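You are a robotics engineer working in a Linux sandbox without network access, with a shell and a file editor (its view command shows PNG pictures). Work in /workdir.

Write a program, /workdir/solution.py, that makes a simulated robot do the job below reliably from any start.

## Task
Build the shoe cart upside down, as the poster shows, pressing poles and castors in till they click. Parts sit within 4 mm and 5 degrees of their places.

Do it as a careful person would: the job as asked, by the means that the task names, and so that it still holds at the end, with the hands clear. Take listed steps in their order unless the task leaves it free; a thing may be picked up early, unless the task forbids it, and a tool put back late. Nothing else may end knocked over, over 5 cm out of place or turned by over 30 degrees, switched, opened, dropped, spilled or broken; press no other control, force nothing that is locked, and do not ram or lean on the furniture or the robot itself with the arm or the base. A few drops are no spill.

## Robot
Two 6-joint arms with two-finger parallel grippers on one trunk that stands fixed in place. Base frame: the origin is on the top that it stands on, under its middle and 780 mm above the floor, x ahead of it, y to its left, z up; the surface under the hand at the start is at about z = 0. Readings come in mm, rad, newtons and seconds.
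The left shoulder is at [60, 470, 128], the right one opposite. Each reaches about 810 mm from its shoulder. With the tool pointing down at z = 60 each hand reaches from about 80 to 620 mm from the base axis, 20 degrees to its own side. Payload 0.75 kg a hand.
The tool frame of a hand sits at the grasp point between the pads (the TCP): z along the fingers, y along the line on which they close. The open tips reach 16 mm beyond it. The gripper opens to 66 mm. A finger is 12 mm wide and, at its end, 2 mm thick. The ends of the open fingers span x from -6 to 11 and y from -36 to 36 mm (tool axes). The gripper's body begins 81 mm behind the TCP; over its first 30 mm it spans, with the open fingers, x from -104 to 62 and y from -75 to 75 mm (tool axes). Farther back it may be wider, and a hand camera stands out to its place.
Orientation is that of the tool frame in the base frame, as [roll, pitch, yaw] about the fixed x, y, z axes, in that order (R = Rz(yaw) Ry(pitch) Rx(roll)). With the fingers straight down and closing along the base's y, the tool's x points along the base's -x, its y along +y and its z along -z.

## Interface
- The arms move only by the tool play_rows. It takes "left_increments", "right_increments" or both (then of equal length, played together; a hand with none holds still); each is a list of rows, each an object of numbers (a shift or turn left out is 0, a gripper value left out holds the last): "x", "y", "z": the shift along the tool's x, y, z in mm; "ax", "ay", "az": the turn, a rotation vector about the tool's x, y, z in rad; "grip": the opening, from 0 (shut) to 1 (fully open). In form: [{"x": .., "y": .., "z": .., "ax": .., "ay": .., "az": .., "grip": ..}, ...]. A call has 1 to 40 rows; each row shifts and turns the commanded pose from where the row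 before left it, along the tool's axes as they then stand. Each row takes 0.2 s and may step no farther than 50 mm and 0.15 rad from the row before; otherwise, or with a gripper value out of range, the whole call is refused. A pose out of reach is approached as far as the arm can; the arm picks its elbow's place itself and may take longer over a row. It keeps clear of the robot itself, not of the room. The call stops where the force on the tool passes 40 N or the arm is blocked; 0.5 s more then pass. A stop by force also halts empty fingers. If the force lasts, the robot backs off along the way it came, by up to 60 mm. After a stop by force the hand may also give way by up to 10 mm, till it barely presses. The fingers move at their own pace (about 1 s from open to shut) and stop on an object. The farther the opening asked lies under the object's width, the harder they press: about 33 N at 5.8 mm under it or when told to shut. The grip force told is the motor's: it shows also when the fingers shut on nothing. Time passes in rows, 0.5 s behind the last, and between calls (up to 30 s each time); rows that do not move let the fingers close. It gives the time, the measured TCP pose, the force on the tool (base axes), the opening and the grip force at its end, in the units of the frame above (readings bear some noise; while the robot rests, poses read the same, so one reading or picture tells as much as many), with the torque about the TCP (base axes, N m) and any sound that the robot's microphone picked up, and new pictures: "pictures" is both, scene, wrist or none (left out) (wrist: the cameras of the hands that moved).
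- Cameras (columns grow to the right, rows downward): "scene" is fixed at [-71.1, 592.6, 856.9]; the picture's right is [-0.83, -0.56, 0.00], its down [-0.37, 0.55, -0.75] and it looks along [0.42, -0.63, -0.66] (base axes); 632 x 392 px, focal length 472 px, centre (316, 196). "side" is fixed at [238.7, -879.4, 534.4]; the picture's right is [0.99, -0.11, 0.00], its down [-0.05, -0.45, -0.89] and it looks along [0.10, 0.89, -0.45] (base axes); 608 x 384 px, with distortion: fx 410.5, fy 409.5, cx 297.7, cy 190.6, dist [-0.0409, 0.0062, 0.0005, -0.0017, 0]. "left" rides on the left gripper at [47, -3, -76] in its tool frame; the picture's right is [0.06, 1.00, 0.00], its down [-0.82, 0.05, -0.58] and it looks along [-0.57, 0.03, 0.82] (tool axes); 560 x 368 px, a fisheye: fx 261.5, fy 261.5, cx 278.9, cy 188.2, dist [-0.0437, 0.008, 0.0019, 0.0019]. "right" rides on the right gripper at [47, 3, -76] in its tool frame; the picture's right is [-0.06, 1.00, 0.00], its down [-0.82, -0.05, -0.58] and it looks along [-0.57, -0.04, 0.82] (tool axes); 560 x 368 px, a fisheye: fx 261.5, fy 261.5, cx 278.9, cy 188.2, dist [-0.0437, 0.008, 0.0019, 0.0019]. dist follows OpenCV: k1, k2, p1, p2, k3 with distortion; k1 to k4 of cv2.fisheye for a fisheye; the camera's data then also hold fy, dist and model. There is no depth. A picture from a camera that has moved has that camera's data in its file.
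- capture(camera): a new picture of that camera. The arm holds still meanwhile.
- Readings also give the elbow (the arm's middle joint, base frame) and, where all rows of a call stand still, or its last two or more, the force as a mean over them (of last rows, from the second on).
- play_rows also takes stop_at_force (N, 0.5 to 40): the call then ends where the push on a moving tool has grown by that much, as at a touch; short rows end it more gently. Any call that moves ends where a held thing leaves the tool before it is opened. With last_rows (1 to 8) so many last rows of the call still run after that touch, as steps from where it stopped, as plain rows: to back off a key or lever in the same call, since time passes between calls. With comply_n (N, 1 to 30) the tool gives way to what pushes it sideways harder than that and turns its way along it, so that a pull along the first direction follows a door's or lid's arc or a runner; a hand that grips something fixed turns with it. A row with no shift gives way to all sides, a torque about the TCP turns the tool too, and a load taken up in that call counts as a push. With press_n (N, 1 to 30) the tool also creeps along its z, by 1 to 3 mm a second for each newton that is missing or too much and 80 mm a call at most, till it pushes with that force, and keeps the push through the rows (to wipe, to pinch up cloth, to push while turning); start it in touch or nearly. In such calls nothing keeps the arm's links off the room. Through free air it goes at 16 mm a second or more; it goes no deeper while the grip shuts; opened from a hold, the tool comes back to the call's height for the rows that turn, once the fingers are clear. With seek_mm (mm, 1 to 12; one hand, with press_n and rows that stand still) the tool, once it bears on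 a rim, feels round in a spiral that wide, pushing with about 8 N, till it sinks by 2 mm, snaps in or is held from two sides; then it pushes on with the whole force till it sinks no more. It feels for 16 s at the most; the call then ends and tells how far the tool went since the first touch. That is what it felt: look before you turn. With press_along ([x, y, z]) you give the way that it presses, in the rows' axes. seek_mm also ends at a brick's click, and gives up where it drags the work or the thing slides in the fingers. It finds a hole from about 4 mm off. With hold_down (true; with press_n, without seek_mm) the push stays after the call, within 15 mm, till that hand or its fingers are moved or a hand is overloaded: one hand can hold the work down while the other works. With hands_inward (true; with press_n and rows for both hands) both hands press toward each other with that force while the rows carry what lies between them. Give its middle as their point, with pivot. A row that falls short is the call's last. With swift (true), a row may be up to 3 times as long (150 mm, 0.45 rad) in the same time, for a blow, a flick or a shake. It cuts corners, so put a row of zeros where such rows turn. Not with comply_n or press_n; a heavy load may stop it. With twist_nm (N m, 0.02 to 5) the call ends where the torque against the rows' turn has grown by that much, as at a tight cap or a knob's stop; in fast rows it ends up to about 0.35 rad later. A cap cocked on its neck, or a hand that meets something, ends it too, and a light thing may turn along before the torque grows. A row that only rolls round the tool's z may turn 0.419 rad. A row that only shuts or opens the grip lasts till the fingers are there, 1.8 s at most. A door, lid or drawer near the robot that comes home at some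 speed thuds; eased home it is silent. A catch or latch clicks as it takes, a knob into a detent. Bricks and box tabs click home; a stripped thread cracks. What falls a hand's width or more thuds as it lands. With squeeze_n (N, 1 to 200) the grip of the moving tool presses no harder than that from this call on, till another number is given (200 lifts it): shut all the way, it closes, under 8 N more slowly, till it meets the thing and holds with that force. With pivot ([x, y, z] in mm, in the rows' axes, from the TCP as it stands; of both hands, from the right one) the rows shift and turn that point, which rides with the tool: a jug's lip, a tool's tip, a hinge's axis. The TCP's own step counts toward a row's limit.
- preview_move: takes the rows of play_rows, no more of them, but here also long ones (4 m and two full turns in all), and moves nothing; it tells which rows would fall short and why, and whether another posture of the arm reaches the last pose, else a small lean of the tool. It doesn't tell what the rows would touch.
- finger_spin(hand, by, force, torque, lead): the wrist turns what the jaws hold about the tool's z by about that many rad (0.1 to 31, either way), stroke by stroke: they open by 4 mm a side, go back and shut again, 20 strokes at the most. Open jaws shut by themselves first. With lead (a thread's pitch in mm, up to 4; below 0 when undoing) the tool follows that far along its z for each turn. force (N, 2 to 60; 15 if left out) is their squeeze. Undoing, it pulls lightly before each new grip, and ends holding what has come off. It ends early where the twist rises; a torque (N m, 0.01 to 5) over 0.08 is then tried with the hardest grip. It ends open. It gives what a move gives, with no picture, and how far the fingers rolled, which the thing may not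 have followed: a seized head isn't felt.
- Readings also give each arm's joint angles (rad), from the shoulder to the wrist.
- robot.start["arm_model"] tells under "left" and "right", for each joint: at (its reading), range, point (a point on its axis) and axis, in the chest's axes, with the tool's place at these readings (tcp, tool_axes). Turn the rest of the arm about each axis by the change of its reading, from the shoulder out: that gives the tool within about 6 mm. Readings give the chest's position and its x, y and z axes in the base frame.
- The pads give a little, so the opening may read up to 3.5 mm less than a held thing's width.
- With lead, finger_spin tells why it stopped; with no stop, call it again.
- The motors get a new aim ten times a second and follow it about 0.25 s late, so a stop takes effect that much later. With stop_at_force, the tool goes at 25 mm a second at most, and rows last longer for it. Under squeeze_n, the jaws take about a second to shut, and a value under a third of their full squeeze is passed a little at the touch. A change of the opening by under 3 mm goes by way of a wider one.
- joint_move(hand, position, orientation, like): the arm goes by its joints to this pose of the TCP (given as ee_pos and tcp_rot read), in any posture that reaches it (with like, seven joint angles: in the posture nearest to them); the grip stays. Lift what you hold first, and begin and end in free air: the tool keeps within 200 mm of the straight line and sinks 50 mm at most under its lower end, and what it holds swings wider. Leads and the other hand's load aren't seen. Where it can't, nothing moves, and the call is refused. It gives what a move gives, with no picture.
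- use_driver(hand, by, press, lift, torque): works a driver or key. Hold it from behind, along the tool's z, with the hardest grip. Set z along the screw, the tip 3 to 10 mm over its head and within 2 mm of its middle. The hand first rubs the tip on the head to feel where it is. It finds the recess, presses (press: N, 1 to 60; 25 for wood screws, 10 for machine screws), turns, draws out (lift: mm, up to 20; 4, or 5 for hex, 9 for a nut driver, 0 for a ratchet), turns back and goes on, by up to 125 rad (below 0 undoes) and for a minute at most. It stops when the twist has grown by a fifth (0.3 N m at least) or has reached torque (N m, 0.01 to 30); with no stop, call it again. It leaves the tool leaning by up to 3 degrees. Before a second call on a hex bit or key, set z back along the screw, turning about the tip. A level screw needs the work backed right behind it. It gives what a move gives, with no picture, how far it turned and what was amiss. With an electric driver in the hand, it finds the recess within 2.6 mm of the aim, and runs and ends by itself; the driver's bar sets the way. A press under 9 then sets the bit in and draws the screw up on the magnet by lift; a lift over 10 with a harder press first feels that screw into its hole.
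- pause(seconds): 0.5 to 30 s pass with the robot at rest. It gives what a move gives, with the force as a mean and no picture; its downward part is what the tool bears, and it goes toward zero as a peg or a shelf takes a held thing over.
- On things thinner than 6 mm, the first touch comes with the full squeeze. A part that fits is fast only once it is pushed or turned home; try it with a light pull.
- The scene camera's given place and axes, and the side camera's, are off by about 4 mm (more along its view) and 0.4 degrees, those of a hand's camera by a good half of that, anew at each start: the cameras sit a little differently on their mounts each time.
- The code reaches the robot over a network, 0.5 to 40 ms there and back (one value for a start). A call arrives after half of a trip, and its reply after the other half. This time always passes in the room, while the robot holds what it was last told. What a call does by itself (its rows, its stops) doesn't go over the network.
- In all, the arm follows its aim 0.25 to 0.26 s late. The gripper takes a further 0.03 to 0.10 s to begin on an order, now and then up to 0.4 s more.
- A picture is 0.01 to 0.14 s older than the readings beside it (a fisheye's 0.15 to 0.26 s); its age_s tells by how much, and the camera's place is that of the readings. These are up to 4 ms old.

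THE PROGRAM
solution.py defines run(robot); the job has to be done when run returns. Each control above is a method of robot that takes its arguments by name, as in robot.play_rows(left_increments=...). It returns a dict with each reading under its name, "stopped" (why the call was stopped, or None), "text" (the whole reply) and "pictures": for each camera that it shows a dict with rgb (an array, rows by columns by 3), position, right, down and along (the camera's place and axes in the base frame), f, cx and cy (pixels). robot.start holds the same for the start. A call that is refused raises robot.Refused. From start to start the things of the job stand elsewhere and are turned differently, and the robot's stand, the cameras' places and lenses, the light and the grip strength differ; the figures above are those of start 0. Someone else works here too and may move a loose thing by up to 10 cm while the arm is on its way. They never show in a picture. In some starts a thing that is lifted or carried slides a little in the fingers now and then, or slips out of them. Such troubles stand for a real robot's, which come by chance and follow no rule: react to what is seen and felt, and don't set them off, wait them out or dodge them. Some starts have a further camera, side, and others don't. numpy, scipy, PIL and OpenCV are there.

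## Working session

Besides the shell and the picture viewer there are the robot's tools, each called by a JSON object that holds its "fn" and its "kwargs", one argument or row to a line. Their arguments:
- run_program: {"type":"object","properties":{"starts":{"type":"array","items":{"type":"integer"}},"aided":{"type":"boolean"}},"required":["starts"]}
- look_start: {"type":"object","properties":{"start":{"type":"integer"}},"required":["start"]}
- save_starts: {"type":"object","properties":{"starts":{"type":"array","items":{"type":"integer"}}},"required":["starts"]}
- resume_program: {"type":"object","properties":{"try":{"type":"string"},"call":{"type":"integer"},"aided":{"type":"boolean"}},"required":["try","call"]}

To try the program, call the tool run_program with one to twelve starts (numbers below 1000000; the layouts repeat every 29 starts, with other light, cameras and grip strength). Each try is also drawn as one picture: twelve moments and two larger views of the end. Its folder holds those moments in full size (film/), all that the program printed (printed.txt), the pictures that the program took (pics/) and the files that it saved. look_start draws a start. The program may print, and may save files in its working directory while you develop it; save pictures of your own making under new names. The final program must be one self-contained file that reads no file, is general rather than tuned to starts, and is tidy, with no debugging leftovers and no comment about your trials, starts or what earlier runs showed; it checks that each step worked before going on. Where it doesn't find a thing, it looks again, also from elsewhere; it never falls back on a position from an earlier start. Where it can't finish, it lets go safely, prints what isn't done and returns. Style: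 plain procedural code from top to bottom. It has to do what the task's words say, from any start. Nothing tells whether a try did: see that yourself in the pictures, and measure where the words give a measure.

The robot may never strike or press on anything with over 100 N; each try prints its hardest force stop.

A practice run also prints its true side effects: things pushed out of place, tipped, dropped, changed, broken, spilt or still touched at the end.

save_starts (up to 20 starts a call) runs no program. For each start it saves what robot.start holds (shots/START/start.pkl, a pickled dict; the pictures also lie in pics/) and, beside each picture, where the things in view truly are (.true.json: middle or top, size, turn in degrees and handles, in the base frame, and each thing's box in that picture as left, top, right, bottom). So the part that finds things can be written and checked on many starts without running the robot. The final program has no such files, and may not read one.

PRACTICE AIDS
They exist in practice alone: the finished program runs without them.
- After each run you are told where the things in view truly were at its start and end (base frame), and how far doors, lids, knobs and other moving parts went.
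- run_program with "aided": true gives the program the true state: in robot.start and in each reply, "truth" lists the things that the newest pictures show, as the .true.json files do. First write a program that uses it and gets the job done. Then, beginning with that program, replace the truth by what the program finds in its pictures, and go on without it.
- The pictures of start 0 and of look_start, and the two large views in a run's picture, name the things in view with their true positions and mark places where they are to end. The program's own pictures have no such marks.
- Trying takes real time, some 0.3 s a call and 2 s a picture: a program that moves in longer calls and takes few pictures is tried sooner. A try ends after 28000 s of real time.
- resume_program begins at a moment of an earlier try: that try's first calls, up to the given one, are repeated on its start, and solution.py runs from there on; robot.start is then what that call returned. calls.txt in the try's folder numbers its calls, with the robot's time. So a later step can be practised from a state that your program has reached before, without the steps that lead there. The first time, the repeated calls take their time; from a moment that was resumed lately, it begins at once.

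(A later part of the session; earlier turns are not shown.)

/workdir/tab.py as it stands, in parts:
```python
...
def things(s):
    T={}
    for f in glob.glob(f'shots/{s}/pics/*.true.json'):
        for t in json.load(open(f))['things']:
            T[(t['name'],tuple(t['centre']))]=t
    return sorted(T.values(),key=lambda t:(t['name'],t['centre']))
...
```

```bash
cd /workdir; cat src/60_vision.py src/70_find.py
```

```text
# ---------------------------------------------------------------- pictures

def project(lens, points):
    """Pixels of points that are given in the camera's frame."""
    x, y, z = np.moveaxis(points, -1, 0)
    k = lens.get("dist")
    if lens.get("model") == "fisheye":
        radius = np.hypot(x, y) + 1e-9
        angle = np.arctan2(radius, z)
        scale = angle * np.polyval([*k[::-1], 1], angle * angle) / radius
        u, v = x * scale, y * scale
    else:
        u, v = (np.clip(a / np.maximum(z, 1), -1.3, 1.3) for a in (x, y))
        if k is not None:
            square = u * u + v * v
            scale = np.polyval([k[4], k[1], k[0], 1], square)
            u, v = (u * scale + 2 * k[2] * u * v + k[3] * (square + 2 * u * u),
                    v * scale + 2 * k[3] * u * v + k[2] * (square + 2 * v * v))
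    return np.stack([lens["cx"] + lens["f"] * u, lens["cy"] + lens.get("fy", lens["f"]) * v], -1)


def sample(image, pixels):
    """The image's values between its pixels; 0 outside it."""
    flat = pixels.reshape(-1, 2).astype(np.float32)
    table = np.pad(flat, ((0, 512 - len(flat) % 512), (0, 0))).reshape(-1, 512, 2)
    values = cv2.remap(image, table, None, cv2.INTER_LINEAR).reshape((-1,) + image.shape[2:])
    return values[:len(flat)].reshape(pixels.shape[:-1] + image.shape[2:])


def blur(image, sigma):
    return cv2.GaussianBlur(image, (0, 0), sigma)


def camera_pose(picture):
    u, _, v = np.linalg.svd(np.array([picture[k] for k in ("right", "down", "along")]).T)
    return frame(u @ v, picture["position"])


def silhouette(view, solids, T, grow):
    """Where solids at the camera-frame pose T lie in the picture."""
    mask = np.zeros(view.rgb.shape[:2], np.uint8)
    share = np.linspace(0, 1, 5)[:, None, None]
    for solid in solids:
        points = solid.edges[:, 0] * share + solid.edges[:, 1] * (1 - share)
        pixels = project(view.lens, apply(T, points.reshape(-1, 3)))
        cv2.fillConvexPoly(mask, cv2.convexHull(pixels.round().astype(np.int32)), 1)
    return cv2.dilate(mask, cv2.getStructuringElement(cv2.MORPH_ELLIPSE, (2 * grow + 1,) * 2)) > 0


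def make_view(camera, picture, fingers_masked=True):
    """A picture made ready for fitting, with the camera's pose and the arms that may hide things."""
    rgb = blur(picture["rgb"].astype(np.float32), .7)
    red, green, blue = np.moveaxis(rgb, -1, 0)
    hues = blur(np.dstack([2 * (red - blue), 3 * green - 1.5 * (red + blue)]), .7)
    view = Record(camera=camera, lens=picture, rgb=rgb, features=np.dstack([rgb.mean(2), hues]),
                  tints=np.log(rgb + 8) @ np.float32([[1 / 3, 1, -.5], [1 / 3, 0, 1], [1 / 3, -1, -.5]]),
                  level=blur(rgb.mean(2), 4) + 25, fields={}, usable=np.zeros(red.shape, np.float32),
                  pose=camera_pose(picture), spread=np.array([4, 4, 6, .007, .007, .007]),
                  arms=[b for hand in OTHER if hand != camera for b in arm_bodies(hand)])
    view.usable[3:-3, 3:-3] = 1
    if camera in OTHER:
        view.q, view.pose = S.q[camera].copy(), tool(camera) @ S.mount[camera]
        view.spread = np.array([2, 2, 2, .008, .008, .008])
        rows, columns = np.indices(red.shape)
        view.usable[np.hypot(columns - picture["cx"], rows - picture["cy"]) > 272] = 0
        fingers = finger_shape(round(opening(camera))).solids[0 if fingers_masked else 2:]
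        view.usable[silhouette(view, fingers, inv(S.mount[camera]), 4 if fingers_masked else 12)] = 0
        S.blank[camera] = picture, blur(view.usable, 6)
    dx, dy = (cv2.Sobel(view.features, -1, *d) / 8 / view.level[..., None] for d in ((1, 0), (0, 1)))
    xx, xy, yy = (blur((a * b).sum(2), 1.2) * view.usable for a, b in ((dx, dx), (dx, dy), (dy, dy)))
    view.grain = np.dstack([xx - yy, 2 * xy]) / (xx + yy + .03 ** 2)[..., None]
    return view


def take(*cameras):
    """New views, taken once the arms have come to rest."""
    call("pause", seconds=.5)
    return [make_view(c, call("capture", camera=c)["pictures"][c]) for c in cameras]


def likeness(view, colour):
    """How much each pixel has the colour, from 0 to 1."""
    off = np.float32((view.tints - S.white_tint[view.camera] - colour[0]) / colour[1])
    return np.exp(-.3 * (off ** 2).sum(2) ** 1.5)


def edge_field(view, colour, softness):
    """For each pixel the grain of the picture's edges, and the way in which the colour ends."""
    if (colour, softness) not in view.fields:
        like = blur(likeness(view, colour), 1.2)
        fall = np.dstack([-.35 * cv2.Sobel(like, -1, *d) * view.usable for d in ((1, 0), (0, 1))])
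        view.fields[colour, softness] = blur(np.dstack([view.grain, fall]), softness)
    return view.fields[colour, softness]


# ---------------------------------------------------------------- fitting shapes to edges

def hidden(bodies, eye, points):
    """Which of the points have one of the bodies between them and the eye."""
    result = np.zeros(len(points), bool)
    length = norm(points - eye, axis=1)
    rays = (points - eye) / length[:, None]
    for form, T in bodies:
        origin, local = (eye - T[:3, 3]) @ T[:3, :3], rays @ T[:3, :3]
        for solid in form.solids:
            middle = solid.middle - origin
            near = np.flatnonzero(middle @ middle - (local @ middle) ** 2 < solid.radius ** 2)
            if len(near):
                slope = local[near] @ solid.planes[:, :3].T + 1e-9
                depth = -(solid.planes[:, :3] @ origin + solid.planes[:, 3] + .15) / slope
                enter = np.where(slope < 0, depth, 0).max(1)
                leave = np.where(slope > 0, depth, np.inf).min(1)
                result[near] |= (enter < leave) & (enter < length[near] - 1)
    return result


def contour(form, eye):
    """Points on the shape's edges that face the eye, and the steps along them, anticlockwise."""
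    pieces = [form.lines[(unit(eye - form.lines[:, 0]) * form.lines[:, 2]).sum(1) > .12, :2]]
    for solid in form.solids:
        one, two = (((eye - solid.edges[:, 0]) * solid.edges[:, k]).sum(1) > 0 for k in (2, 3))
        ends = solid.edges[(one != two) | (one & two & solid.crease), :2]
        inward = (np.cross(ends[:, 1] - ends[:, 0], eye - ends[:, 0]) * (solid.middle - ends[:, 0])).sum(1)
        pieces.append(np.where(inward[:, None, None] < 0, ends, ends[:, ::-1]))
    a, b = np.vstack(pieces).transpose(1, 0, 2)
    count = np.maximum(1, np.round(norm(b - a, axis=1) / form.step)).astype(int)
    k = np.repeat(np.arange(len(a)), count)
    along = ((b - a) / count[:, None])[k]
    return a[k] + along * (np.arange(len(k)) - (np.cumsum(count) - count)[k] + .5)[:, None], along


def edges(view, camera, bodies, others):
    """The bodies' edge points that the camera sees: in space, in the picture, normals, weights."""
    eye, points, along = camera[:3, 3], [], []
    for form, T in bodies:
        p, a = contour(form, (eye - T[:3, 3]) @ T[:3, :3])
        points.append(apply(T, p))
        along.append(a @ T[:3, :3].T)
    points, along = np.vstack(points), np.vstack(along)
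    local = apply(inv(camera), points)
    pixels = project(view.lens, local)
    tangent = (project(view.lens, local + .02 * along @ camera[:3, :3]) - pixels) * 50
    seen = (sample(view.usable, pixels) > .9) & (local[:, 2] > 5) & (norm(tangent, axis=1) > .2)
    seen[seen] = ~hidden(bodies + others + view.arms, eye, points[seen])
    return (points[seen], pixels[seen], unit(tangent[seen])[:, ::-1] * [-1, 1],
            np.minimum(norm(tangent[seen], axis=1) / 4, 1))


def nearest_edge(view, pixels, normals, span):
    """How far along each normal the picture has an edge, and how clear that is."""
    offsets = steps(-span - 1.5, span + 1.5, .5)
    line = pixels[:, None] + normals[:, None] * offsets[:, None]
    side = normals[:, None, ::-1] * [1, -1]
    values = sum(sample(view.features, line + k * side) for k in (-1, 0, 1)) / 3
    slope = norm(values[:, 4:] - values[:, :-4], axis=2) / 2
    slope *= (sample(view.usable, line[:, 2:-2]) > .9) / (sample(view.level, pixels)[:, None] + 1e-3)
    before, here, after, offsets = slope[:, :-2], slope[:, 1:-1], slope[:, 2:], offsets[3:-3]
    peak = (here >= before) & (here > after) & (here > .012)
    best = (peak * here / (here + .08) * np.exp(-1.4 * (offsets / span) ** 2)).argmax(1)
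    a, b, c, found = (m[np.arange(len(best)), best] for m in (before, here, after, peak))
    offset = offsets[best] + .25 * (a - c) / np.minimum(a - 2 * b + c, -1e-6)
    return found * offset, found * b / (b + .04)


def thing(parts, pivot, spread, pose=None):
    """Parts that move as one in a fit, about the pivot and by about the spread along its axes."""
    move = np.eye(4) if pose is None else pose @ inv(place_of(parts[0]))
    return Record(parts=parts, pose=pivot, spread=np.array(spread, float),
                  bodies=[(SHAPES[p.kind], inv(pivot) @ move @ place_of(p)) for p in parts])


def placed(item, pose):
    return [(form, pose @ T) for form, T in item.bodies]


def bystanders(things):
    """The bodies that are not being fitted, but may hide those that are."""
    fitted = {id(part) for item in things for part in item.parts}
    return [body(part) for part in S.parts if id(part) not in fitted]


def fit(views, things, spans=(6, 4, 3, 2, 2)):
    """Adjust the cameras and the things together till the things' edges lie on the pictures'.

    Gives the cameras' and the things' new poses, each first part's pose, how much of each thing's
    outline was found (and, by view, found and expected) and the covariance of the adjustments.
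    """
    items, n, others = views + things, len(views), bystanders(things)
    spread = np.array([item.spread for item in items])
    x, prior = np.zeros(spread.size), np.eye(spread.size)
    poses, tally = np.array([item.pose for item in items]), np.zeros((n, len(things), 2))
    for span in spans:
        rows, bodies = [], [placed(item, T) for item, T in zip(things, poses[n:])]
        for i, j in np.ndindex(n, len(things)):
            view, rest_of = views[i], sum(bodies[:j] + bodies[j + 1:], others)
            points, pixels, normals, weight = edges(view, poses[i], bodies[j], rest_of)
            offset, clear = nearest_edge(view, pixels, normals, span)
            tally[i, j] = weight @ (clear * np.exp(-offset ** 2 / 2)), weight.sum()
            local = apply(inv(poses[i]), points)
            nudged = project(view.lens, local[:, None] + .01 * np.eye(3)) - pixels[:, None]
            pull = (nudged * normals[:, None]).sum(2) * 100 @ poses[i, :3, :3].T
            slopes = np.zeros((len(points),) + spread.shape)
            for k, sign in ((i, -1), (n + j, 1)):
                moment = np.cross(points - poses[k, :3, 3], pull)
                slopes[:, k] = sign * np.c_[pull @ poses[k, :3, :3], moment @ poses[k, :3, :3]]
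            rows.append(((slopes * spread).reshape(len(points), x.size), offset, weight * clear))
        slopes, offset, weight = (np.concatenate(column) for column in zip(*rows))
        change = 0 * x
        for scale in np.maximum(span / np.array([1, 2, 3.5, 3.5]), .6):
            trust = weight / ((1 + ((offset - slopes @ change) / scale) ** 2) * (1 + span / 4)) ** 2
            information = slopes.T @ (slopes * trust[:, None]) + prior
            change = np.linalg.solve(information, slopes.T @ (trust * offset) - x)
        x, poses = x + change, poses @ twist(change.reshape(-1, 6) * spread)
    found, expected = tally.sum(0).T
    return Record(cameras=poses[:n], poses=poses[n:], tally=tally, effort=x @ x,
                  places=[T @ item.bodies[0][1] for item, T in zip(things, poses[n:])],
                  scores=found / (expected + 3),
                  covariance=inv(information) * np.outer(spread, spread))


def agreement(views, item, moves, softness=.1, count=100):
    """How well the thing's outline suits edges and colours after each of the given small moves."""
    total, weights = np.zeros(len(moves)), 3
    bodies, others = placed(item, item.pose), bystanders([item])
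    for view, colour in product(views, {form.colour: None for form, _ in bodies}):
        own = [b for b in bodies if b[0].colour == colour]
        points, _, normals, weight = edges(view, view.pose, own, bodies + others)
        some = slice(None, None, len(points) // count + 1)
        x, y = normals[some].T
        pixels = project(view.lens, apply(inv(view.pose) @ moves, points[some]))
        field = sample(edge_field(view, colour, softness), pixels)
        expected = np.c_[x * x - y * y, 2 * x * y, x, y] * weight[some, None] * some.step
        total += field.reshape(len(moves), -1) @ expected.ravel()
        weights += weight.sum()
    return total / weights


def about(pivot, offsets):
    """Moves by the given shifts and turns in the pivot's frame."""
    return pivot @ twist(offsets) @ inv(pivot)


def aligned(view, item, span):
    """The view with its hand turned at the wrist, by up to span, so that it best suits the thing."""
    turns = grid([0], [0], [0], *[steps(-span, span, .011)] * 2, steps(-span, span, .02))
    wrist = backed(view.pose @ inv(S.mount[view.camera]), HAND_LENGTH)
    moves = about(frame(view.pose[:3, :3], wrist[:3, 3]), turns[norm(turns, axis=1) <= span])
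    best = moves[agreement([view], item, moves, 2.5).argmax()]
    return Record(**{**vars(view), "pose": inv(best) @ view.pose})


def search(views, item, company=(), seeds=3):
    """The best fit of a thing that may lie off by its whole spread, along with other things."""
    offsets = np.zeros((1, 6))
    for scale, softness in ((1, 2.5), (.35, 1.2), (.12, .1)):
        parents = offsets[np.arange(1000) % len(offsets)]
        tries = np.vstack([offsets, parents + S.random.normal(size=(1000, 6)) * item.spread * scale])
        merit = agreement(views, item, about(item.pose, tries), softness)
        merit -= .002 * ((tries / item.spread) ** 2).sum(1)
        offsets = []
        while len(offsets) < 12 and merit.max() > -np.inf:
            offsets.append(tries[merit.argmax()])
            merit[norm((tries - offsets[-1]) / item.spread, axis=1) < scale + .2] = -np.inf
        offsets = np.array(offsets)
    starts = [item] + [Record(**{**vars(item), "pose": item.pose @ twist(x)}) for x in offsets[:seeds]]
    return max((fit(views, [start, *company]) for start in starts), key=lambda f: f.scores.sum())


# ---------------------------------------------------------------- choosing where to look from

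def look_at(hand, point, distance, elevations=(50, 90), unlike=(), also=(), novelty=None):
    """Bring a hand's camera to where it sees the point, from another side than the given eyes."""
    n, draw = 4000, S.random.uniform
    lengths = distance * draw(.85, 1.5, n)
    T = (at(point) @ rz(draw(-np.pi, np.pi, n)) @ ry(np.pi / 2 + draw(*elevations, n) * DEG)
         @ shift(z=-lengths) @ rz(draw(-np.pi, np.pi, n)) @ rx(draw(-12, 12, n) * DEG)
         @ ry(draw(35, 48, n) * DEG) @ at(-S.mount[hand][:3, 3]))
    q, possible = posture(hand, T)
    eyes = (T @ S.mount[hand])[:, :3, 3]
    cost = 2.5 * lengths / distance + .5 * strain(q) + sweep(q, S.q[hand]) / 900
    for eye in unlike:
        cost += 3 * (unit(eyes - point) @ unit(eye - point)) ** 2
    cost += novelty(q) if novelty else 0
    if len(also):
        lens, usable = S.blank[hand]
        cost += 6 * (1 - sample(usable, project(lens, apply(inv(T @ S.mount[hand]), also))).mean(1))
    best = np.flatnonzero(possible)[cost[possible].argsort()][:400]
    if len(best):
        room = arm_clearance(hand, q[best], opening(hand), obstacles(hand), S.held[hand], True)
        best = best[room > S.margin]
    if len(best):
        screens = fixtures() + arm_bodies(OTHER[hand])
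        screens += [body(p) for p in S.parts if norm(middle_of(p) - point) > 30]
        probes = point + 11 * np.vstack([np.eye(3)[:2], -np.eye(3)[:2], [0, 0, 0]])
        cost = cost[best[:25]] + [3 * hidden(screens, eyes[k], probes).mean() for k in best[:25]]
        best = best[cost.argsort()]
    for k in best[:3]:
        try:
            travel(hand, q[k])
            return take(hand)[0]
        except Trouble as trouble:
            print("looking from elsewhere:", trouble)
    return None


# ---------------------------------------------------------------- finding things by colour

# How each kind looks from above as it lies: height, half length, half width, free margin.
FOOTPRINT = {"white shelf": (24, 180, 115, 15), "blue shelf": (24, 180, 115, 15),
             "pole": (24, 130, 7, 12), "sleeve": (15, 11, 11, 14), "castor": (25, 18, 18, 18)}
CELL = 3
TABLE_X, TABLE_Y = steps(21, 750, CELL), steps(-621, 621, CELL)


def open_area(view):
    """The picture's parts that show neither an arm nor its rim."""
    masks = [silhouette(view, form.solids, inv(view.pose) @ T, 2) for form, T in view.arms]
    return view.usable * ~np.any(masks, 0)


def tints_at(view, points):
    pixels = project(view.lens, apply(inv(view.pose), points))
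    return sample(view.tints, pixels)[sample(open_area(view), pixels) > .9]


def guess_white(view):
    """Tell from the table's wood how white will look to this camera."""
    tints = tints_at(view, grid(TABLE_X[30:-10:4], TABLE_Y[::4], [0]))
    wood = tints[tints[:, 1] >= np.percentile(tints[:, 1], 60)]
    S.white_tint[view.camera] = np.median(wood, 0) - WOOD


def learn_white(views):
    """Note how the white shelf looks in one camera's views."""
    deck = apply(S.white.pose, grid(steps(-140, 140, 20), steps(-80, 40, 20), [20]))
    S.white_tint[views[0].camera] = np.median(np.vstack([tints_at(v, deck) for v in views]), 0)


def spots(kind, views, count):
    """Places, with a heading, where the table seen from above has a patch like that kind of part."""
    height, length, width, margin = FOOTPRINT[kind]
    points = grid(TABLE_X, TABLE_Y, [height]).reshape(len(TABLE_X), len(TABLE_Y), 3)
    total, weights = 0, 1e-9
    for view in views:
        pixels = project(view.lens, apply(inv(view.pose), points))
        rays = points - view.pose[:3, 3]
        weight = sample(open_area(view), pixels) * (view.lens["f"] * rays[..., 2] / (rays ** 2).sum(2)) ** 4
        total, weights = total + weight * sample(likeness(view, SHAPES[kind].colour), pixels), weights + weight
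    plan = np.float32((total + 3e-10) / weights)
    side = CELL * steps(-1, 1, 1 / int((np.hypot(length, width) + margin) / CELL))
    side *= len(side) // 2
    headings = steps(-90, 88, 2) * DEG if length > width else [0]
    responses = []
    for yaw in headings:
        x, y, _ = np.abs(apply(rz(-yaw), grid(side, side, [0]))).T.reshape(3, len(side), -1)
        out = np.maximum(x - length, y - width) if length > width else np.hypot(x, y) - width
        inside, around = out <= 0, (out > margin / 3) & (out < margin)
        kernel = inside / inside.sum() - around / around.sum()
        responses.append(cv2.filter2D(plan, -1, kernel, borderType=cv2.BORDER_CONSTANT))
    response, best = np.max(responses, 0), np.argmax(responses, 0)
    result = []
    while len(result) < count and response.max() > .12:
        cell = np.unravel_index(response.argmax(), response.shape)
        result.append(at(points[cell]) @ rz(headings[best[cell]]))
        x, y, _ = np.moveaxis(np.abs(apply(inv(result[-1]), points)), -1, 0)
        response[(x < length + margin) & (y < width + margin)] = 0
    return result


def held_still(view):
    return Record(**{**vars(view), "spread": view.spread / 50})


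def find_shelf(shelf, views):
    """Find a shelf on the table. It is level, unless it would then run into the other one."""
    other, fits = blocks_of([body(S.blue if shelf is S.white else S.white)]), []
    for spot in spots(shelf.kind, views, 2):
        pose = raised(spot, -spot[2, 3])
        found = search(views, thing([shelf], pose, (8, 8, .5, .002, .002, .03), pose))
        if shelf is S.blue and clearance(balls_at(SHAPES[shelf.kind], found.places[0]), other) < -8:
            pose = raised(found.places[0], 14)
            found = search(views, thing([shelf], pose, (8, 8, 3, .08, .04, .03), pose))
        fits.append(found)
    best = max(fits, key=lambda f: f.tally[..., 0].sum(), default=None)
    if not best or best.scores[0] < .35:
        return False
    shelf.pose = best.places[0]
    return True


def skin(kind):
    """Points spread over that surface of a part which has its main colour."""
    points = np.vstack([solid.points for solid in SHAPES[kind].solids[:-1 if kind == "castor" else 1]])
    return points[S.random.choice(len(points), 48, replace=False)]


def recognise(part, spot, views):
    """The pose of a small part, however it lies near the spot, and how sure that is."""
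    centre = shift(12, 0, 47) if part.kind == "castor" else shift(z=17)
    points = apply(inv(centre), skin(part.kind)) * .95
    maps = []
    for view in views:
        area = open_area(view)
        maps.append(blur(likeness(view, SHAPES[part.kind].colour) * area + .5 * (1 - area), 2) - .5)

    def filling(poses):
        spots_ = apply(poses, points)
        inside = [sample(m, project(v.lens, apply(inv(v.pose), spots_))) for v, m in zip(views, maps)]
        return np.mean(inside, (0, 2)) + .02 * spots_[..., 2].min(1).clip(None, 0)

    n = 3000
    poses = frame(Rotation.random(n, S.random).as_matrix(),
                  spot + S.random.normal(size=(n, 3)) * [6, 6, 12] + [0, 0, 5])
    for size in (1, .7, .45, .3):
        merit, kept = filling(poses), []
        for _ in range(40):
            kept.append(poses[merit.argmax()])
            alike = (poses[:, :3, :3] * kept[-1][:3, :3]).sum((1, 2)) > 1 + 2 * np.cos(30 * DEG)
            merit[alike] = -1
        nudges = twist(S.random.normal(size=(40 * 40, 6)) * np.repeat([4, .2], 3) * size)
        poses = np.vstack([kept, np.repeat(kept, 40, 0) @ nudges])
    fits = [refine(part, pose @ inv(centre), views, (6, 4, 3)) for pose in kept[:14]]
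    fits = [refine(part, f.places[0], views) for f in sorted(fits, key=lambda f: -f.merit)[:3]]
    return max(fits, key=lambda f: f.merit)


def refine(part, pose, views, spans=(4, 3, 2, 2)):
    """Fit a loose part that is near the pose. Its merit counts both edges and colour."""
    spread = np.repeat([6, .03 if part.kind == "pole" else .25], 3)
    pivot = pose @ shift(z=MIDDLE[part.kind])
    found = fit(views, [thing([part], pivot, spread, pose)], spans)
    seen = [Record(**{**vars(v), "pose": T}) for v, T in zip(views, found.cameras)]
    suits = agreement(seen, thing([part], pivot, spread, found.places[0]), np.eye(4)[None])[0]
    found.merit = (found.scores[0] + suits) / 2 - found.effort / 400
    return found
```

```bash
cd /workdir; cat src/75_calibrate.py src/95_job.py; cat solution.py; cat hooks.py off.py; cat t14.py t15.py; cat build.py
```

```text
# ---------------------------------------------------------------- calibration

def measure_mount(hand):
    """Find where the hand's camera really sits, from how it sees the open fingers."""
    view = make_view(hand, S.reply["pictures"][hand], fingers_masked=False)
    guess_white(view)
    tips = []
    for x, y in ((0, 0), (2, 0), (-2, 0), (0, 2), (0, -2)):
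        fingers = Record(parts=[], pose=tool(hand) @ shift(x, y), spread=np.repeat([1.5, 1e-4], 3),
                         bodies=[(finger_shape(round(opening(hand))), np.eye(4))])
        tips.append(fit([held_still(view)], [fingers], (5, 4, 3, 2, 2)))
    best = max(tips, key=lambda f: f.scores[0])
    S.mount[hand] = inv(best.poses[0]) @ best.cameras[0]


def sightings_in(view, doubt):
    """The shelves' poses as a hand's camera sees them, and how to weigh errors of these."""
    view.pose = true_pose(view.camera, view.q) @ S.mount[view.camera]
    both = thing([S.white, S.blue], S.white.pose, np.full(6, 1e-4))
    loose = Record(**{**vars(aligned(view, both, doubt)), "spread": np.repeat([10, .05], 3)})
    loose.pose, result = fit([loose], [both], (10, 8, 6, 4)).cameras[0], []
    for shelf in both.parts:
        found = fit([held_still(loose)], [thing([shelf], shelf.pose, np.repeat([10, .04], 3))])
        if found.scores[0] > .55 and found.tally[0, 0, 0] > 35:
            covariance = 6 * found.covariance[6:, 6:] + np.diag(np.repeat([1.3, .004], 3) ** 2)
            result.append(Record(view=view, shelf=shelf, seen=inv(found.cameras[0]) @ found.places[0],
                                 weights=np.linalg.cholesky(inv(covariance)).T))
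    return result


def solve_arms(sightings, guesses):
    """The arms' errors and the shelves' poses that best explain the sightings."""
    shelves = [S.white, S.blue]
    corners = np.c_[SOCKETS, np.zeros(4)]
    spread = np.r_[ERROR_SPREAD, ERROR_SPREAD, np.tile([7, 7, 15, .1, .1, .02], 2)]
    joints = np.array([s.view.q for s in sightings])
    left = np.array([s.view.camera == "left" for s in sightings])[:, None, None]
    which = [int(s.shelf is S.blue) for s in sightings]
    seen, weights = (np.array([vars(s)[k] for s in sightings]) for k in ("seen", "weights"))

    def unpack(x):
        x = x * spread
        return (dict(left=ERROR_MEAN + x[:18], right=ERROR_MEAN + x[18:36]),
                np.array(guesses) @ twist(x[36:].reshape(2, 6)))

    def misfit(x):
        errors, poses = unpack(x)
        cameras = np.where(left, *[true_pose(h, joints, errors[h]) @ S.mount[h] for h in OTHER])
        off = np.einsum("nij,nj->ni", weights, untwist(inv(cameras @ seen) @ poses[which]))
        off /= (1 + (off ** 2).sum(1, keepdims=True) / 30) ** .35
        heights = np.sort(apply(poses, corners)[..., 2], axis=1)
        heights[:, 2:] /= (1 + heights[:, 2:] ** 2) ** .45  # one side may rest on something
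        return np.r_[x, off.ravel(), heights.ravel()]

    S.errors, poses = unpack(least_squares(misfit, 0 * spread, max_nfev=12).x)
    for shelf, pose in zip(shelves, poses):
        shelf.pose = pose


def find_shelves():
    """Find both shelves roughly in the fixed camera's picture, with the arms out of its way."""
    for hand, aside in (("left", -1), ("right", -.6)):
        travel(hand, REST + [aside, 0, 0, 0, 0, 0])
    for camera in [c for c in ("scene", "side", "scene") if c in S.cameras]:
        view = take(camera)[0]
        guess_white(view)
        if all(find_shelf(shelf, [held_still(view)]) for shelf in (S.white, S.blue, S.white)):
            learn_white([view])
            return
    raise Trouble("the shelves were not found")


def calibrate():
    """Let each arm look at the shelves from many postures, to learn how its readings err."""
    guesses, views, sightings = [S.white.pose, S.blue.pose], {hand: [] for hand in OTHER}, []
    bosses = np.vstack([apply(T, np.c_[SOCKETS, np.full(4, SHELF_TOP)]) for T in guesses])
    for hand, share in (("left", .5), ("right", .15)):
        point, tried = middle_of(S.white) * (1 - share) + middle_of(S.blue) * share, []

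        def novelty(q):
            apart = [norm((q - p) * [1, 1, 1, 1, 1.5, .6], axis=1) for p in tried]
            return -2.5 * np.min(apart, 0).clip(0, 1.5) if tried else 0

        while len(views[hand]) < 6 and len(tried) < 12:
            known = len(views[hand]) >= 2
            S.margin = 26 if known else 38
            view = look_at(hand, point, 330, (25, 85) if known else (50, 80),
                           also=bosses[:8 if hand == "left" else 4], novelty=novelty)
            tried.append(S.q[hand])
            found = sightings_in(view, .09 if known else .15) if view else []
            if found:
                views[hand].append(view)
                sightings += found
                solve_arms(sightings, guesses)
        if len(views[hand]) < 4:
            raise Trouble(f"the {hand} arm could not be calibrated")
        rest(hand)
    solve_arms([s for hand in OTHER for v in views[hand] for s in sightings_in(v, .03)], guesses)
    for hand in OTHER:
        learn_white(views[hand])
    S.margin = 18


# ---------------------------------------------------------------- the job

def begin(robot):
    S.robot, S.reply, S.cameras = robot, robot.start, list(robot.start["pictures"])
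    S.random, S.clicks, S.margin = np.random.default_rng(0), 0, 30
    S.clutter_height = 85  # till the parts are found, they may stand anywhere
    S.parts, S.rack, S.white_tint, S.command, S.trim, S.mount = [], None, {}, {}, {}, {}
    S.blank = {}
    S.q = {hand: read_joints(hand) for hand in OTHER}
    S.errors = {hand: ERROR_MEAN for hand in OTHER}
    S.held = {hand: None for hand in OTHER}
    for hand in OTHER:
        read = frame(Rotation.from_euler("xyz", S.reply[hand + "_tcp_rot"]).as_matrix(),
                     S.reply[hand + "_ee_pos"])
        S.mount[hand] = inv(read) @ camera_pose(S.reply["pictures"][hand])
        measure_mount(hand)
    for hand in OTHER:
        take_up(hand)
    S.white, S.blue = (new_part(kind, shift(z=-500)) for kind in ("white shelf", "blue shelf"))
import sys;sys.path.insert(0,'/workdir')
from hooks import *
def run(robot):
    start(600)
    wrap('sighting',lambda r,v,s,d:log('sight',v.n,v.camera,s.kind,np.degrees(v.q),r and untwist(inv(v.pose@r.seen)@s.pose)*[1,1,1,57,57,57]) if d>.05 or not r else None)
    wrap('route',lambda r,*a:log('route',r and len(r)) if not r or len(r)>1 else None)
    def go():
        for t in robot.start['truth']: H.truth[(t['name'],tuple(t['centre']))]=t
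        job.begin(robot);job.find_shelves();log(middle_of(S.white),middle_of(S.blue));job.calibrate()
        for p in (S.white,S.blue):
            t=truths(p.kind.replace(' ',' cart '))[0];log(p.kind,middle_of(p)-t['centre'],np.degrees(heading(p.pose))-t['yaw'],np.degrees(np.arccos(p.pose[2,2])),t['tilt'])
        for h in OTHER: log(h,np.degrees(S.errors[h][:6]),S.errors[h][8:11],S.errors[h][13:16])
        checkpoint()
        for x,y in ((180,-330),(380,-330),(600,-330),(620,-130),(400,-130),(190,-100)):
            v=job.look_at('right',np.array([x,y,15.]),250,(55,90));log('survey',v and v.n)
        ts=truths('castor')+truths('castor sleeve');ts.sort(key=lambda t:t['centre'][0]);done=[]
        for t in ts:
            p=np.array(t['centre'],float)
            if t['name']!='castor' and any(norm(p-d)<60 for d in done): continue
            done.append(p);eyes=[]
            for k in range(2):
                v=job.look_at('right',p,150,(40,90),eyes);log('close',t['name'],p,v and v.n,v and v.pose[:3,3]-p)
                if v: eyes.append(v.pose[:3,3])
    guarded(go)
"""dev only: wraps job.py's functions with logging, keeps views, checkpoints"""
import os;os.environ['OMP_NUM_THREADS']='1'
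import sys,faulthandler,pickle,time,traceback,functools
sys.path.insert(0,'/workdir')
import build,job
from job import *
np.set_printoptions(suppress=True,linewidth=200,precision=2)
H=Record(calls=0,t0=time.time(),views=0,truth={},depth=0)
def log(*a): print('[%d %ds]'%(H.calls,time.time()-H.t0)+' '*H.depth,*[np.round(x,1) if isinstance(x,np.ndarray) else round(x,2) if isinstance(x,float) else x for x in a])
def wrap(name,after=None,before=None):
    f=getattr(job,name)
    @functools.wraps(f)
    def g(*a,**k):
        if before: before(*a,**k)
        r=f(*a,**k)
        if after: after(r,*a,**k)
        return r
    setattr(job,name,g)
def on_call(r,control,**k):
    H.calls+=1
    for t in r.get('truth') or []: H.truth[(t['name'],tuple(t['centre']))]=t
    H.last_truth=r.get('truth') or getattr(H,'last_truth',None)
    if 'heard' in r['text']: log('HEARD',[l for l in r['text'].split('\n') if 'heard' in l])
    if r.get('stopped'): log('STOPPED',r['stopped'])
SHAPE_NAMES={}
def slim(v):
    return dict(camera=v.camera,lens=v.lens,pose=v.pose,q=dict(S.q),gaps={h:opening(h) for h in OTHER},errors=dict(S.errors),mount=dict(S.mount),white=dict(S.white_tint),rack=S.rack,
                parts=[(p.kind,p.on,place_of(p)) for p in S.parts],truth=getattr(H,'last_truth',None),call=H.calls)
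def on_view(v,*a,**k):
    v.n=H.views=H.views+1;os.makedirs('views',exist_ok=True);pickle.dump(slim(v),open('views/%03d.pkl'%v.n,'wb'))
def checkpoint(name=None):
    d={k:v for k,v in vars(S).items() if k not in('robot',)};d['reply']={k:v for k,v in S.reply.items() if k not in('pictures',)}
    name='state_%d.pkl'%H.calls;pickle.dump((d,H.calls,H.views),open(name,'wb'));log('CHECKPOINT',name)
def restore(robot,path):
    d,H.calls,H.views=pickle.load(open('/workdir/runs/'+path,'rb'));vars(S).update(d);S.robot=robot;S.reply={**S.reply,**robot.start}
def start(limit=900):
    faulthandler.dump_traceback_later(limit,exit=True,file=open('watchdog.txt','w'));sys.stdout=open('out.txt','w',buffering=1)
    wrap('call',on_call);wrap('make_view',on_view)
def truths(name): return [t for t in H.truth.values() if t['name']==name]
def guarded(f):
    try: f()
    except Exception: traceback.print_exc(file=sys.stdout);print('FAILED',file=sys.stderr)
    log('end')
"""offline helpers"""
import os;os.environ['OMP_NUM_THREADS']='1'
import build,job,pickle,json,glob,time,tab
from job import *
np.set_printoptions(suppress=True,linewidth=200,precision=2)
def fake(s):
    st=pickle.load(open(f'/workdir/shots/{s}/start.pkl','rb'))
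    S.reply=st;S.q={h:read_joints(h) for h in OTHER};S.errors={h:ERROR_MEAN.copy() for h in OTHER};S.parts=[];S.held={h:None for h in OTHER};S.rack=None
    S.random=np.random.default_rng(0);S.margin=16;S.white_tint={};S.blank={};S.clutter_height=45
    S.mount={h:inv(frame(Rotation.from_euler('xyz',st[h+'_tcp_rot']).as_matrix(),st[h+'_ee_pos']))@camera_pose(st['pictures'][h]) for h in OTHER}
    return st
def picture(v,scale=1,gamma=.7):
    im=((v.lens['rgb']/255.)**gamma*255).astype(np.uint8);return cv2.resize(im,None,fx=scale,fy=scale,interpolation=cv2.INTER_CUBIC)
COLS=[(255,0,0),(0,255,0),(255,0,255),(0,255,255),(255,255,0)]
def draw(v,groups,cam=None,scale=2,others=()):
    im=picture(v,scale)
    for k,b in enumerate(groups):
        for p in edges(v,v.pose if cam is None else cam,b,sum(groups[:k]+groups[k+1:],list(others)))[1]:
            x,y=((p+.5)*scale-.5).round().astype(int);im[y:y+1+(scale>2),x:x+1+(scale>2)]=COLS[k%5]
    return im
def crop(im,v,p,scale,half,cam=None,size=None):
    x,y=((project(v.lens,apply(inv(v.pose if cam is None else cam),[p])[0])+.5)*scale).astype(int);half=int(half*scale)
    x=int(np.clip(x,0,im.shape[1]));y=int(np.clip(y,0,im.shape[0]))
    im=np.pad(im,((half,half),(half,half),(0,0)))[y:y+2*half,x:x+2*half];return cv2.resize(im,(size,size),interpolation=cv2.INTER_AREA) if size else im
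def save(ims,out='/workdir/v/a.png',cols=2):
    h=max(i.shape[0] for i in ims);w=max(i.shape[1] for i in ims);M=np.zeros((h*-(-len(ims)//cols),w*cols,3),np.uint8)
    for k,i in enumerate(ims): M[k//cols*h:k//cols*h+i.shape[0],k%cols*w:k%cols*w+i.shape[1]]=i if i.ndim==3 else i[...,None]
    cv2.imwrite(out,M[...,::-1])
def label(im,t):
    im=np.ascontiguousarray(im);cv2.putText(im,str(t),(3,12),0,.42,(255,255,0),1,cv2.LINE_AA);return im
def load(run,n,parts=True):
    d=pickle.load(open(glob.glob(f'/workdir/runs/{run}/views/%03d.pkl'%n)[0],'rb'))
    S.q=d['q'];S.errors=d['errors'];S.mount=d['mount'];S.white_tint=d.get('white',{'left':np.array([5.18,-.01,.03]),'right':np.array([5.13,-.03,.03])});S.blank={};S.clutter_height=45;S.rack=d['rack'];S.reply={h+'_finger_gap':d['gaps'][h] for h in OTHER}
    S.held={h:None for h in OTHER};S.random=getattr(S,'random',None) or np.random.default_rng(0);S.margin=18
    if parts:
        S.parts=[]
        for k,on,T in d['parts']: new_part(k,T).was=on
        if S.parts: S.white,S.blue=S.parts[:2]
    v=make_view(d['camera'],d['lens']);v.truth=d['truth'];v.n=n;return v
from off import *
V={n:load('021_start0',n) for n in range(21,39)}
learn_white([V[25],V[26]]);print(S.white_tint);guess_white(V[26]);print(S.white_tint);learn_white([V[25],V[26]])
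ims=[]
for kind in ('pole','sleeve','castor'):
    print(kind,[np.r_[T[:2,3],heading(T)/DEG].round() for T in spots(kind,[V[n] for n in range(21,27)],7)])
for kind,p,ns in [('castor',(189,-223,21),(28,26,21)),('castor',(269,-173,45),(29,30,26)),('castor',(442,-174,33),(33,34,25)),('castor',(591,-216,20),(37,38,24)),('sleeve',(315,-223,15),(31,32,25)),('sleeve',(576,-291,15),(35,36,23)),('sleeve',(597,-322,15),(35,36,23))]:
    part=new_part(kind,np.eye(4));t=time.time();vs=[V[n] for n in ns];f=recognise(part,np.array(p),vs);part.pose=f.places[0]
    print(kind,middle_of(part),part.pose[:3,2],f.scores,f.merit,f.effort,time.time()-t,[np.median(tints_at(v,middle_of(part)+grid(*[(-5,0,5)]*3)),0)-S.white_tint['right'] for v in vs[:2]])
    for v,c in zip(vs,f.cameras): ims.append(crop(draw(v,[[body(part)]],c,3),v,middle_of(part),3,70,c,300))
    S.parts.pop()
save(ims,cols=6)
from off import *
V={n:load('021_start0',n) for n in range(21,39)}
learn_white([V[25],V[26]])
ims=[];R=job.refine;seen=[]
def rf(part,pose,views,spans=(4,3,2,2)):
    f=R(part,pose,views,spans);seen.append((pose,f));return f
job.refine=rf
for kind,p,ns in [('castor',(189,-223,21),(28,)),('castor',(442,-174,33),(33,34,25)),('sleeve',(576,-291,15),(35,36,23))]:
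    seen.clear();part=new_part(kind,np.eye(4));vs=[V[n] for n in ns];f=recognise(part,np.array(p),vs)
    for pose,f in seen[:5]: print((pose@shift(12,0,47))[:3,3],pose[:3,2],f.scores,f.merit,f.effort)
    for v in vs:
        ims.append(crop(draw(v,[[(SHAPES[kind],seen[0][0])],[(SHAPES[kind],seen[0][1].places[0])]],None,3),v,p,3,90,None,400))
        ims.append(crop((likeness(v,SHAPES[kind].colour)*open_area(v)*255).astype(np.uint8)[...,None].repeat(3,2),v,p,1,90,None,400))
    S.parts.pop()
save(ims,cols=4)
import glob
src=''.join(open(f).read() for f in sorted(glob.glob('/workdir/src/[0-9]*.py'))).rstrip()+'\n'
open('/workdir/job.py','w').write(src)
```

```bash
cd /workdir; cat runs/021_start0/out.txt | cut -c1-170 | head -70; tail -3 runs/021_start0/calls.txt; ls runs/021_start0 | head -20; nproc; cat tab.py
```

```text
[6 11s] [386.8  10.6  16. ] [386.5 275.3  16. ]
[9 21s] sight 4 right white shelf [31.3 22.8 97.7 75.1 79.7 35.9] [ 4.   6.1  2.8  3.   0.9 -0.9]
[12 27s] sight 5 right white shelf [ 54.4  20.9  76.1  24.5  39.5 125.7] [ 5.4 -2.1 -3.5 -1.1 -0.3  0.6]
[15 36s] sight 6 right white shelf [ 62.1  12.9  91.8 -18.1  64.7 -23.2] [-0.2  0.7 -0.5 -0.9 -0.2  0.8]
[18 46s] sight 7 right white shelf [  85.1   31.1   80.3  -78.8   51.8 -133.4] [ 4.9 -1.1  1.8 -0.6 -0.7 -0.2]
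[21 53s] sight 8 right white shelf [ 86.7  41.5  58.2 -67.2  97.8 -38.3] [-0.7  3.  -3.2  0.6  0.  -0.2]
[24 63s] sight 9 right white shelf [ 84.5  40.1  50.6 -24.8  79.3 110.5] [ 1.4 -3.8  0.9  0.7  0.2 -0.9]
[27 71s] sight 10 right white shelf [ 41.   38.4  42.9  21.9 112.4  -5.1] [ 0.3 -1.7  3.4  1.8  0.1  0.5]
[28 74s] route 3
[31 82s] sight 11 left white shelf [ 12.2  11.4 107.6  63.9  87.5  18.7] None
[34 86s] sight 12 left white shelf [ 14.2  10.5 104.8  60.6  84.5  27. ] None
[37 89s] sight 13 left white shelf [ 15.7  13.7 101.1  57.8  90.3  17.1] None
[40 95s] sight 14 left white shelf [ 16.4  13.7 102.5  69.   82.4  63.8] [-22.5  -3.1  -1.5  -0.2   3.7   1.3]
[40 95s] route 4
[43 104s] sight 15 left white shelf [ 19.3  16.4  92.3  11.6  69.1 -78.3] [ 1.3 -2.3 16.6 -3.1  1.1 -1.3]
[46 112s] sight 16 left white shelf [  54.1   -3.8  111.2  -35.9   29.8 -149.4] [21.4 32.6 -8.9  3.1  0.1  1. ]
[49 118s] sight 17 left white shelf [ 80.3   5.4 116.  -85.8  65.6 -59.1] [ 7.5  8.2 -6.6  0.4  0.7  0.9]
[52 128s] sight 18 left white shelf [ 62.1  -2.2 111.6  -5.   64.4  47.9] [ 4.2  1.3 -0.9 -0.4  1.   1.1]
[55 136s] sight 19 left white shelf [ 77.3  25.6  79.3 -41.1 108.5 -13.3] [-0.3  3.6 -4.9  1.   0.3 -0.5]
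[58 144s] sight 20 left white shelf [ 83.6   2.9 121.  -59.3  34.1 145.5] [ 0.2 -1.2 -2.5  0.1  0.1  0.4]
[59 152s] white shelf [-4.6  0.8  0. ] 0.25 0.23 0
[59 152s] blue shelf [-6.3  1.4  0. ] 0.14 0.19 0
[59 152s] left [-1.5 -0.1  0.4  3.8  2.3  0.5] [-1.1  0.2  1.2] [1.2 2.5 1.7]
[59 152s] right [-0.3  0.2  0.6  1.8  0.9 -1.1] [-0.8  0.1  0.2] [ 0.9 -0.3 -0.2]
[59 152s] CHECKPOINT state_59.pkl
[62 160s] survey 21
[65 164s] survey 22
[68 168s] survey 23
[71 172s] survey 24
[74 176s] survey 25
[77 182s] survey 26
[80 186s] close castor sleeve [ 177. -271.   11.] 27 [ -8.2   3.2 152.9]
[80 186s] close castor sleeve [ 177. -271.   11.] None None
[80 186s] route 4
[83 191s] close castor [ 189. -200.   21.] 28 [ -5.2   5.5 140.8]
[83 191s] close castor [ 189. -200.   21.] None None
[83 191s] route 3
[86 195s] close castor [ 269. -173.   35.] 29 [  0.4   0.2 129.2]
[86 195s] route 3
[89 200s] close castor [ 269. -173.   35.] 30 [129.8 -34.  122.2]
[89 200s] route 5
[92 206s] close castor sleeve [ 315. -223.   25.] 31 [ -2.  -26.1 135. ]
[92 206s] route 7
[95 213s] close castor sleeve [ 315. -223.   25.] 32 [-73.  117.7 132.1]
[95 213s] route 5
[98 219s] close castor [ 442. -174.   33.] 33 [ -1.   18.5 132.9]
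[101 224s] close castor [ 442. -174.   33.] 34 [  40.9 -119.6  125.7]
[104 228s] close castor sleeve [ 576. -291.   11.] 35 [-11.6  37.7 155.1]
[104 228s] route 3
[107 232s] close castor sleeve [ 576. -291.   11.] 36 [ 31.6 -87.4 165. ]
[110 236s] close castor [ 591. -206.    8.] 37 [ -6.8  -2.4 161.3]
[110 236s] route 4
[113 240s] close castor [ 591. -206.    8.] 38 [  68.8 -145.3  147.6]
[113 240s] end
111 170.0 s play_rows
112 171.0 s pause
113 171.0 s capture
calls.txt
film
film.png
out.txt
pics
printed.txt
solution.py
state_59.pkl
views
watchdog.txt
2
import json,glob,sys,pickle
def things(s):
    T={}
    for f in glob.glob(f'shots/{s}/pics/*.true.json'):
        for t in json.load(open(f))['things']:
            T[(t['name'],tuple(t['centre']))]=t
    return sorted(T.values(),key=lambda t:(t['name'],t['centre']))
if __name__=='__main__':
  for s in range(0,30):
    T=things(s)
    d=pickle.load(open(f'shots/{s}/start.pkl','rb'))
    print('==',s,list(d['pictures']), d['chest position'], d['arm_model']['left']['point'][1])
    for nm in ['white cart shelf','blue cart shelf','cart pole','castor sleeve','castor']:
        print('  ',nm[:8].ljust(8),' | '.join('%d,%d,%d y%d t%d'%(*t['centre'],t['yaw'],t['tilt']) for t in T if t['name']==nm))
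```

```bash
cd /workdir; cat > t16.py <<'E'
from tab import *
import numpy as np,cv2
im=np.full((800,1300,3),255,np.uint8)
P=lambda x,y:(int(650-y),int(780-x))
for s in range(29):
    T=things(s)
    for t in T:
        c={'castor':(0,0,255),'castor sleeve':(0,0,0),'cart pole':(0,160,0),'white cart shelf':(200,0,200),'blue cart shelf':(255,0,0)}.get(t['name'])
        if c is None:
            if 'wheel' not in t['name']: cv2.circle(im,P(*t['centre'][:2]),2,(180,180,180),-1)
        else: cv2.circle(im,P(*t['centre'][:2]),4,c,-1 if t['centre'][2]<30 else 1)
        if t['name']=='white cart shelf':
            x,y=t['centre'][:2];cv2.rectangle(im,P(x-180,y-115),P(x+180,y+115),(230,200,230))
for y in (470,-470): cv2.circle(im,P(60,y),70,(0,0,0))
for x in range(0,800,100): cv2.putText(im,str(x),P(x,640),0,.4,(0,0,0))
for y in range(-600,700,100): cv2.putText(im,str(y),P(0,y),0,.4,(0,0,0))
cv2.imwrite('v/a.png',im)
print({t['name'] for s in range(29) for t in things(s)})
for s in (0,5): print([(t['name'],t['centre'],t.get('size')) for t in things(s) if 'rack' in t['name'] or 'pole' in t['name']])
E
python t16.py
```

```text
{'sponge', 'castor sleeve', 'third cart wheel pair', 'cart parts board', 'first cart wheel pair', 'white cart shelf', 'spray bottle trigger', 'cart pole', 'lid of the black polish', 'lid of the brown polish', 'castor', 'blue cart shelf', 'second cart wheel pair'}
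[('cart pole', [385.0, -393.0, 28.0], [16.0, 16.0, 308.0]), ('cart pole', [385.0, -353.0, 28.0], [16.0, 16.0, 308.0]), ('cart pole', [385.0, -313.0, 28.0], [16.0, 16.0, 308.0]), ('cart pole', [385.0, -273.0, 28.0], [16.0, 16.0, 308.0])]
[('cart pole', [382.0, -325.0, 28.0], [16.0, 16.0, 308.0]), ('cart pole', [382.0, -285.0, 28.0], [16.0, 16.0, 308.0]), ('cart pole', [382.0, -245.0, 28.0], [16.0, 16.0, 308.0]), ('cart pole', [383.0, -205.0, 28.0], [16.0, 16.0, 308.0])]
```

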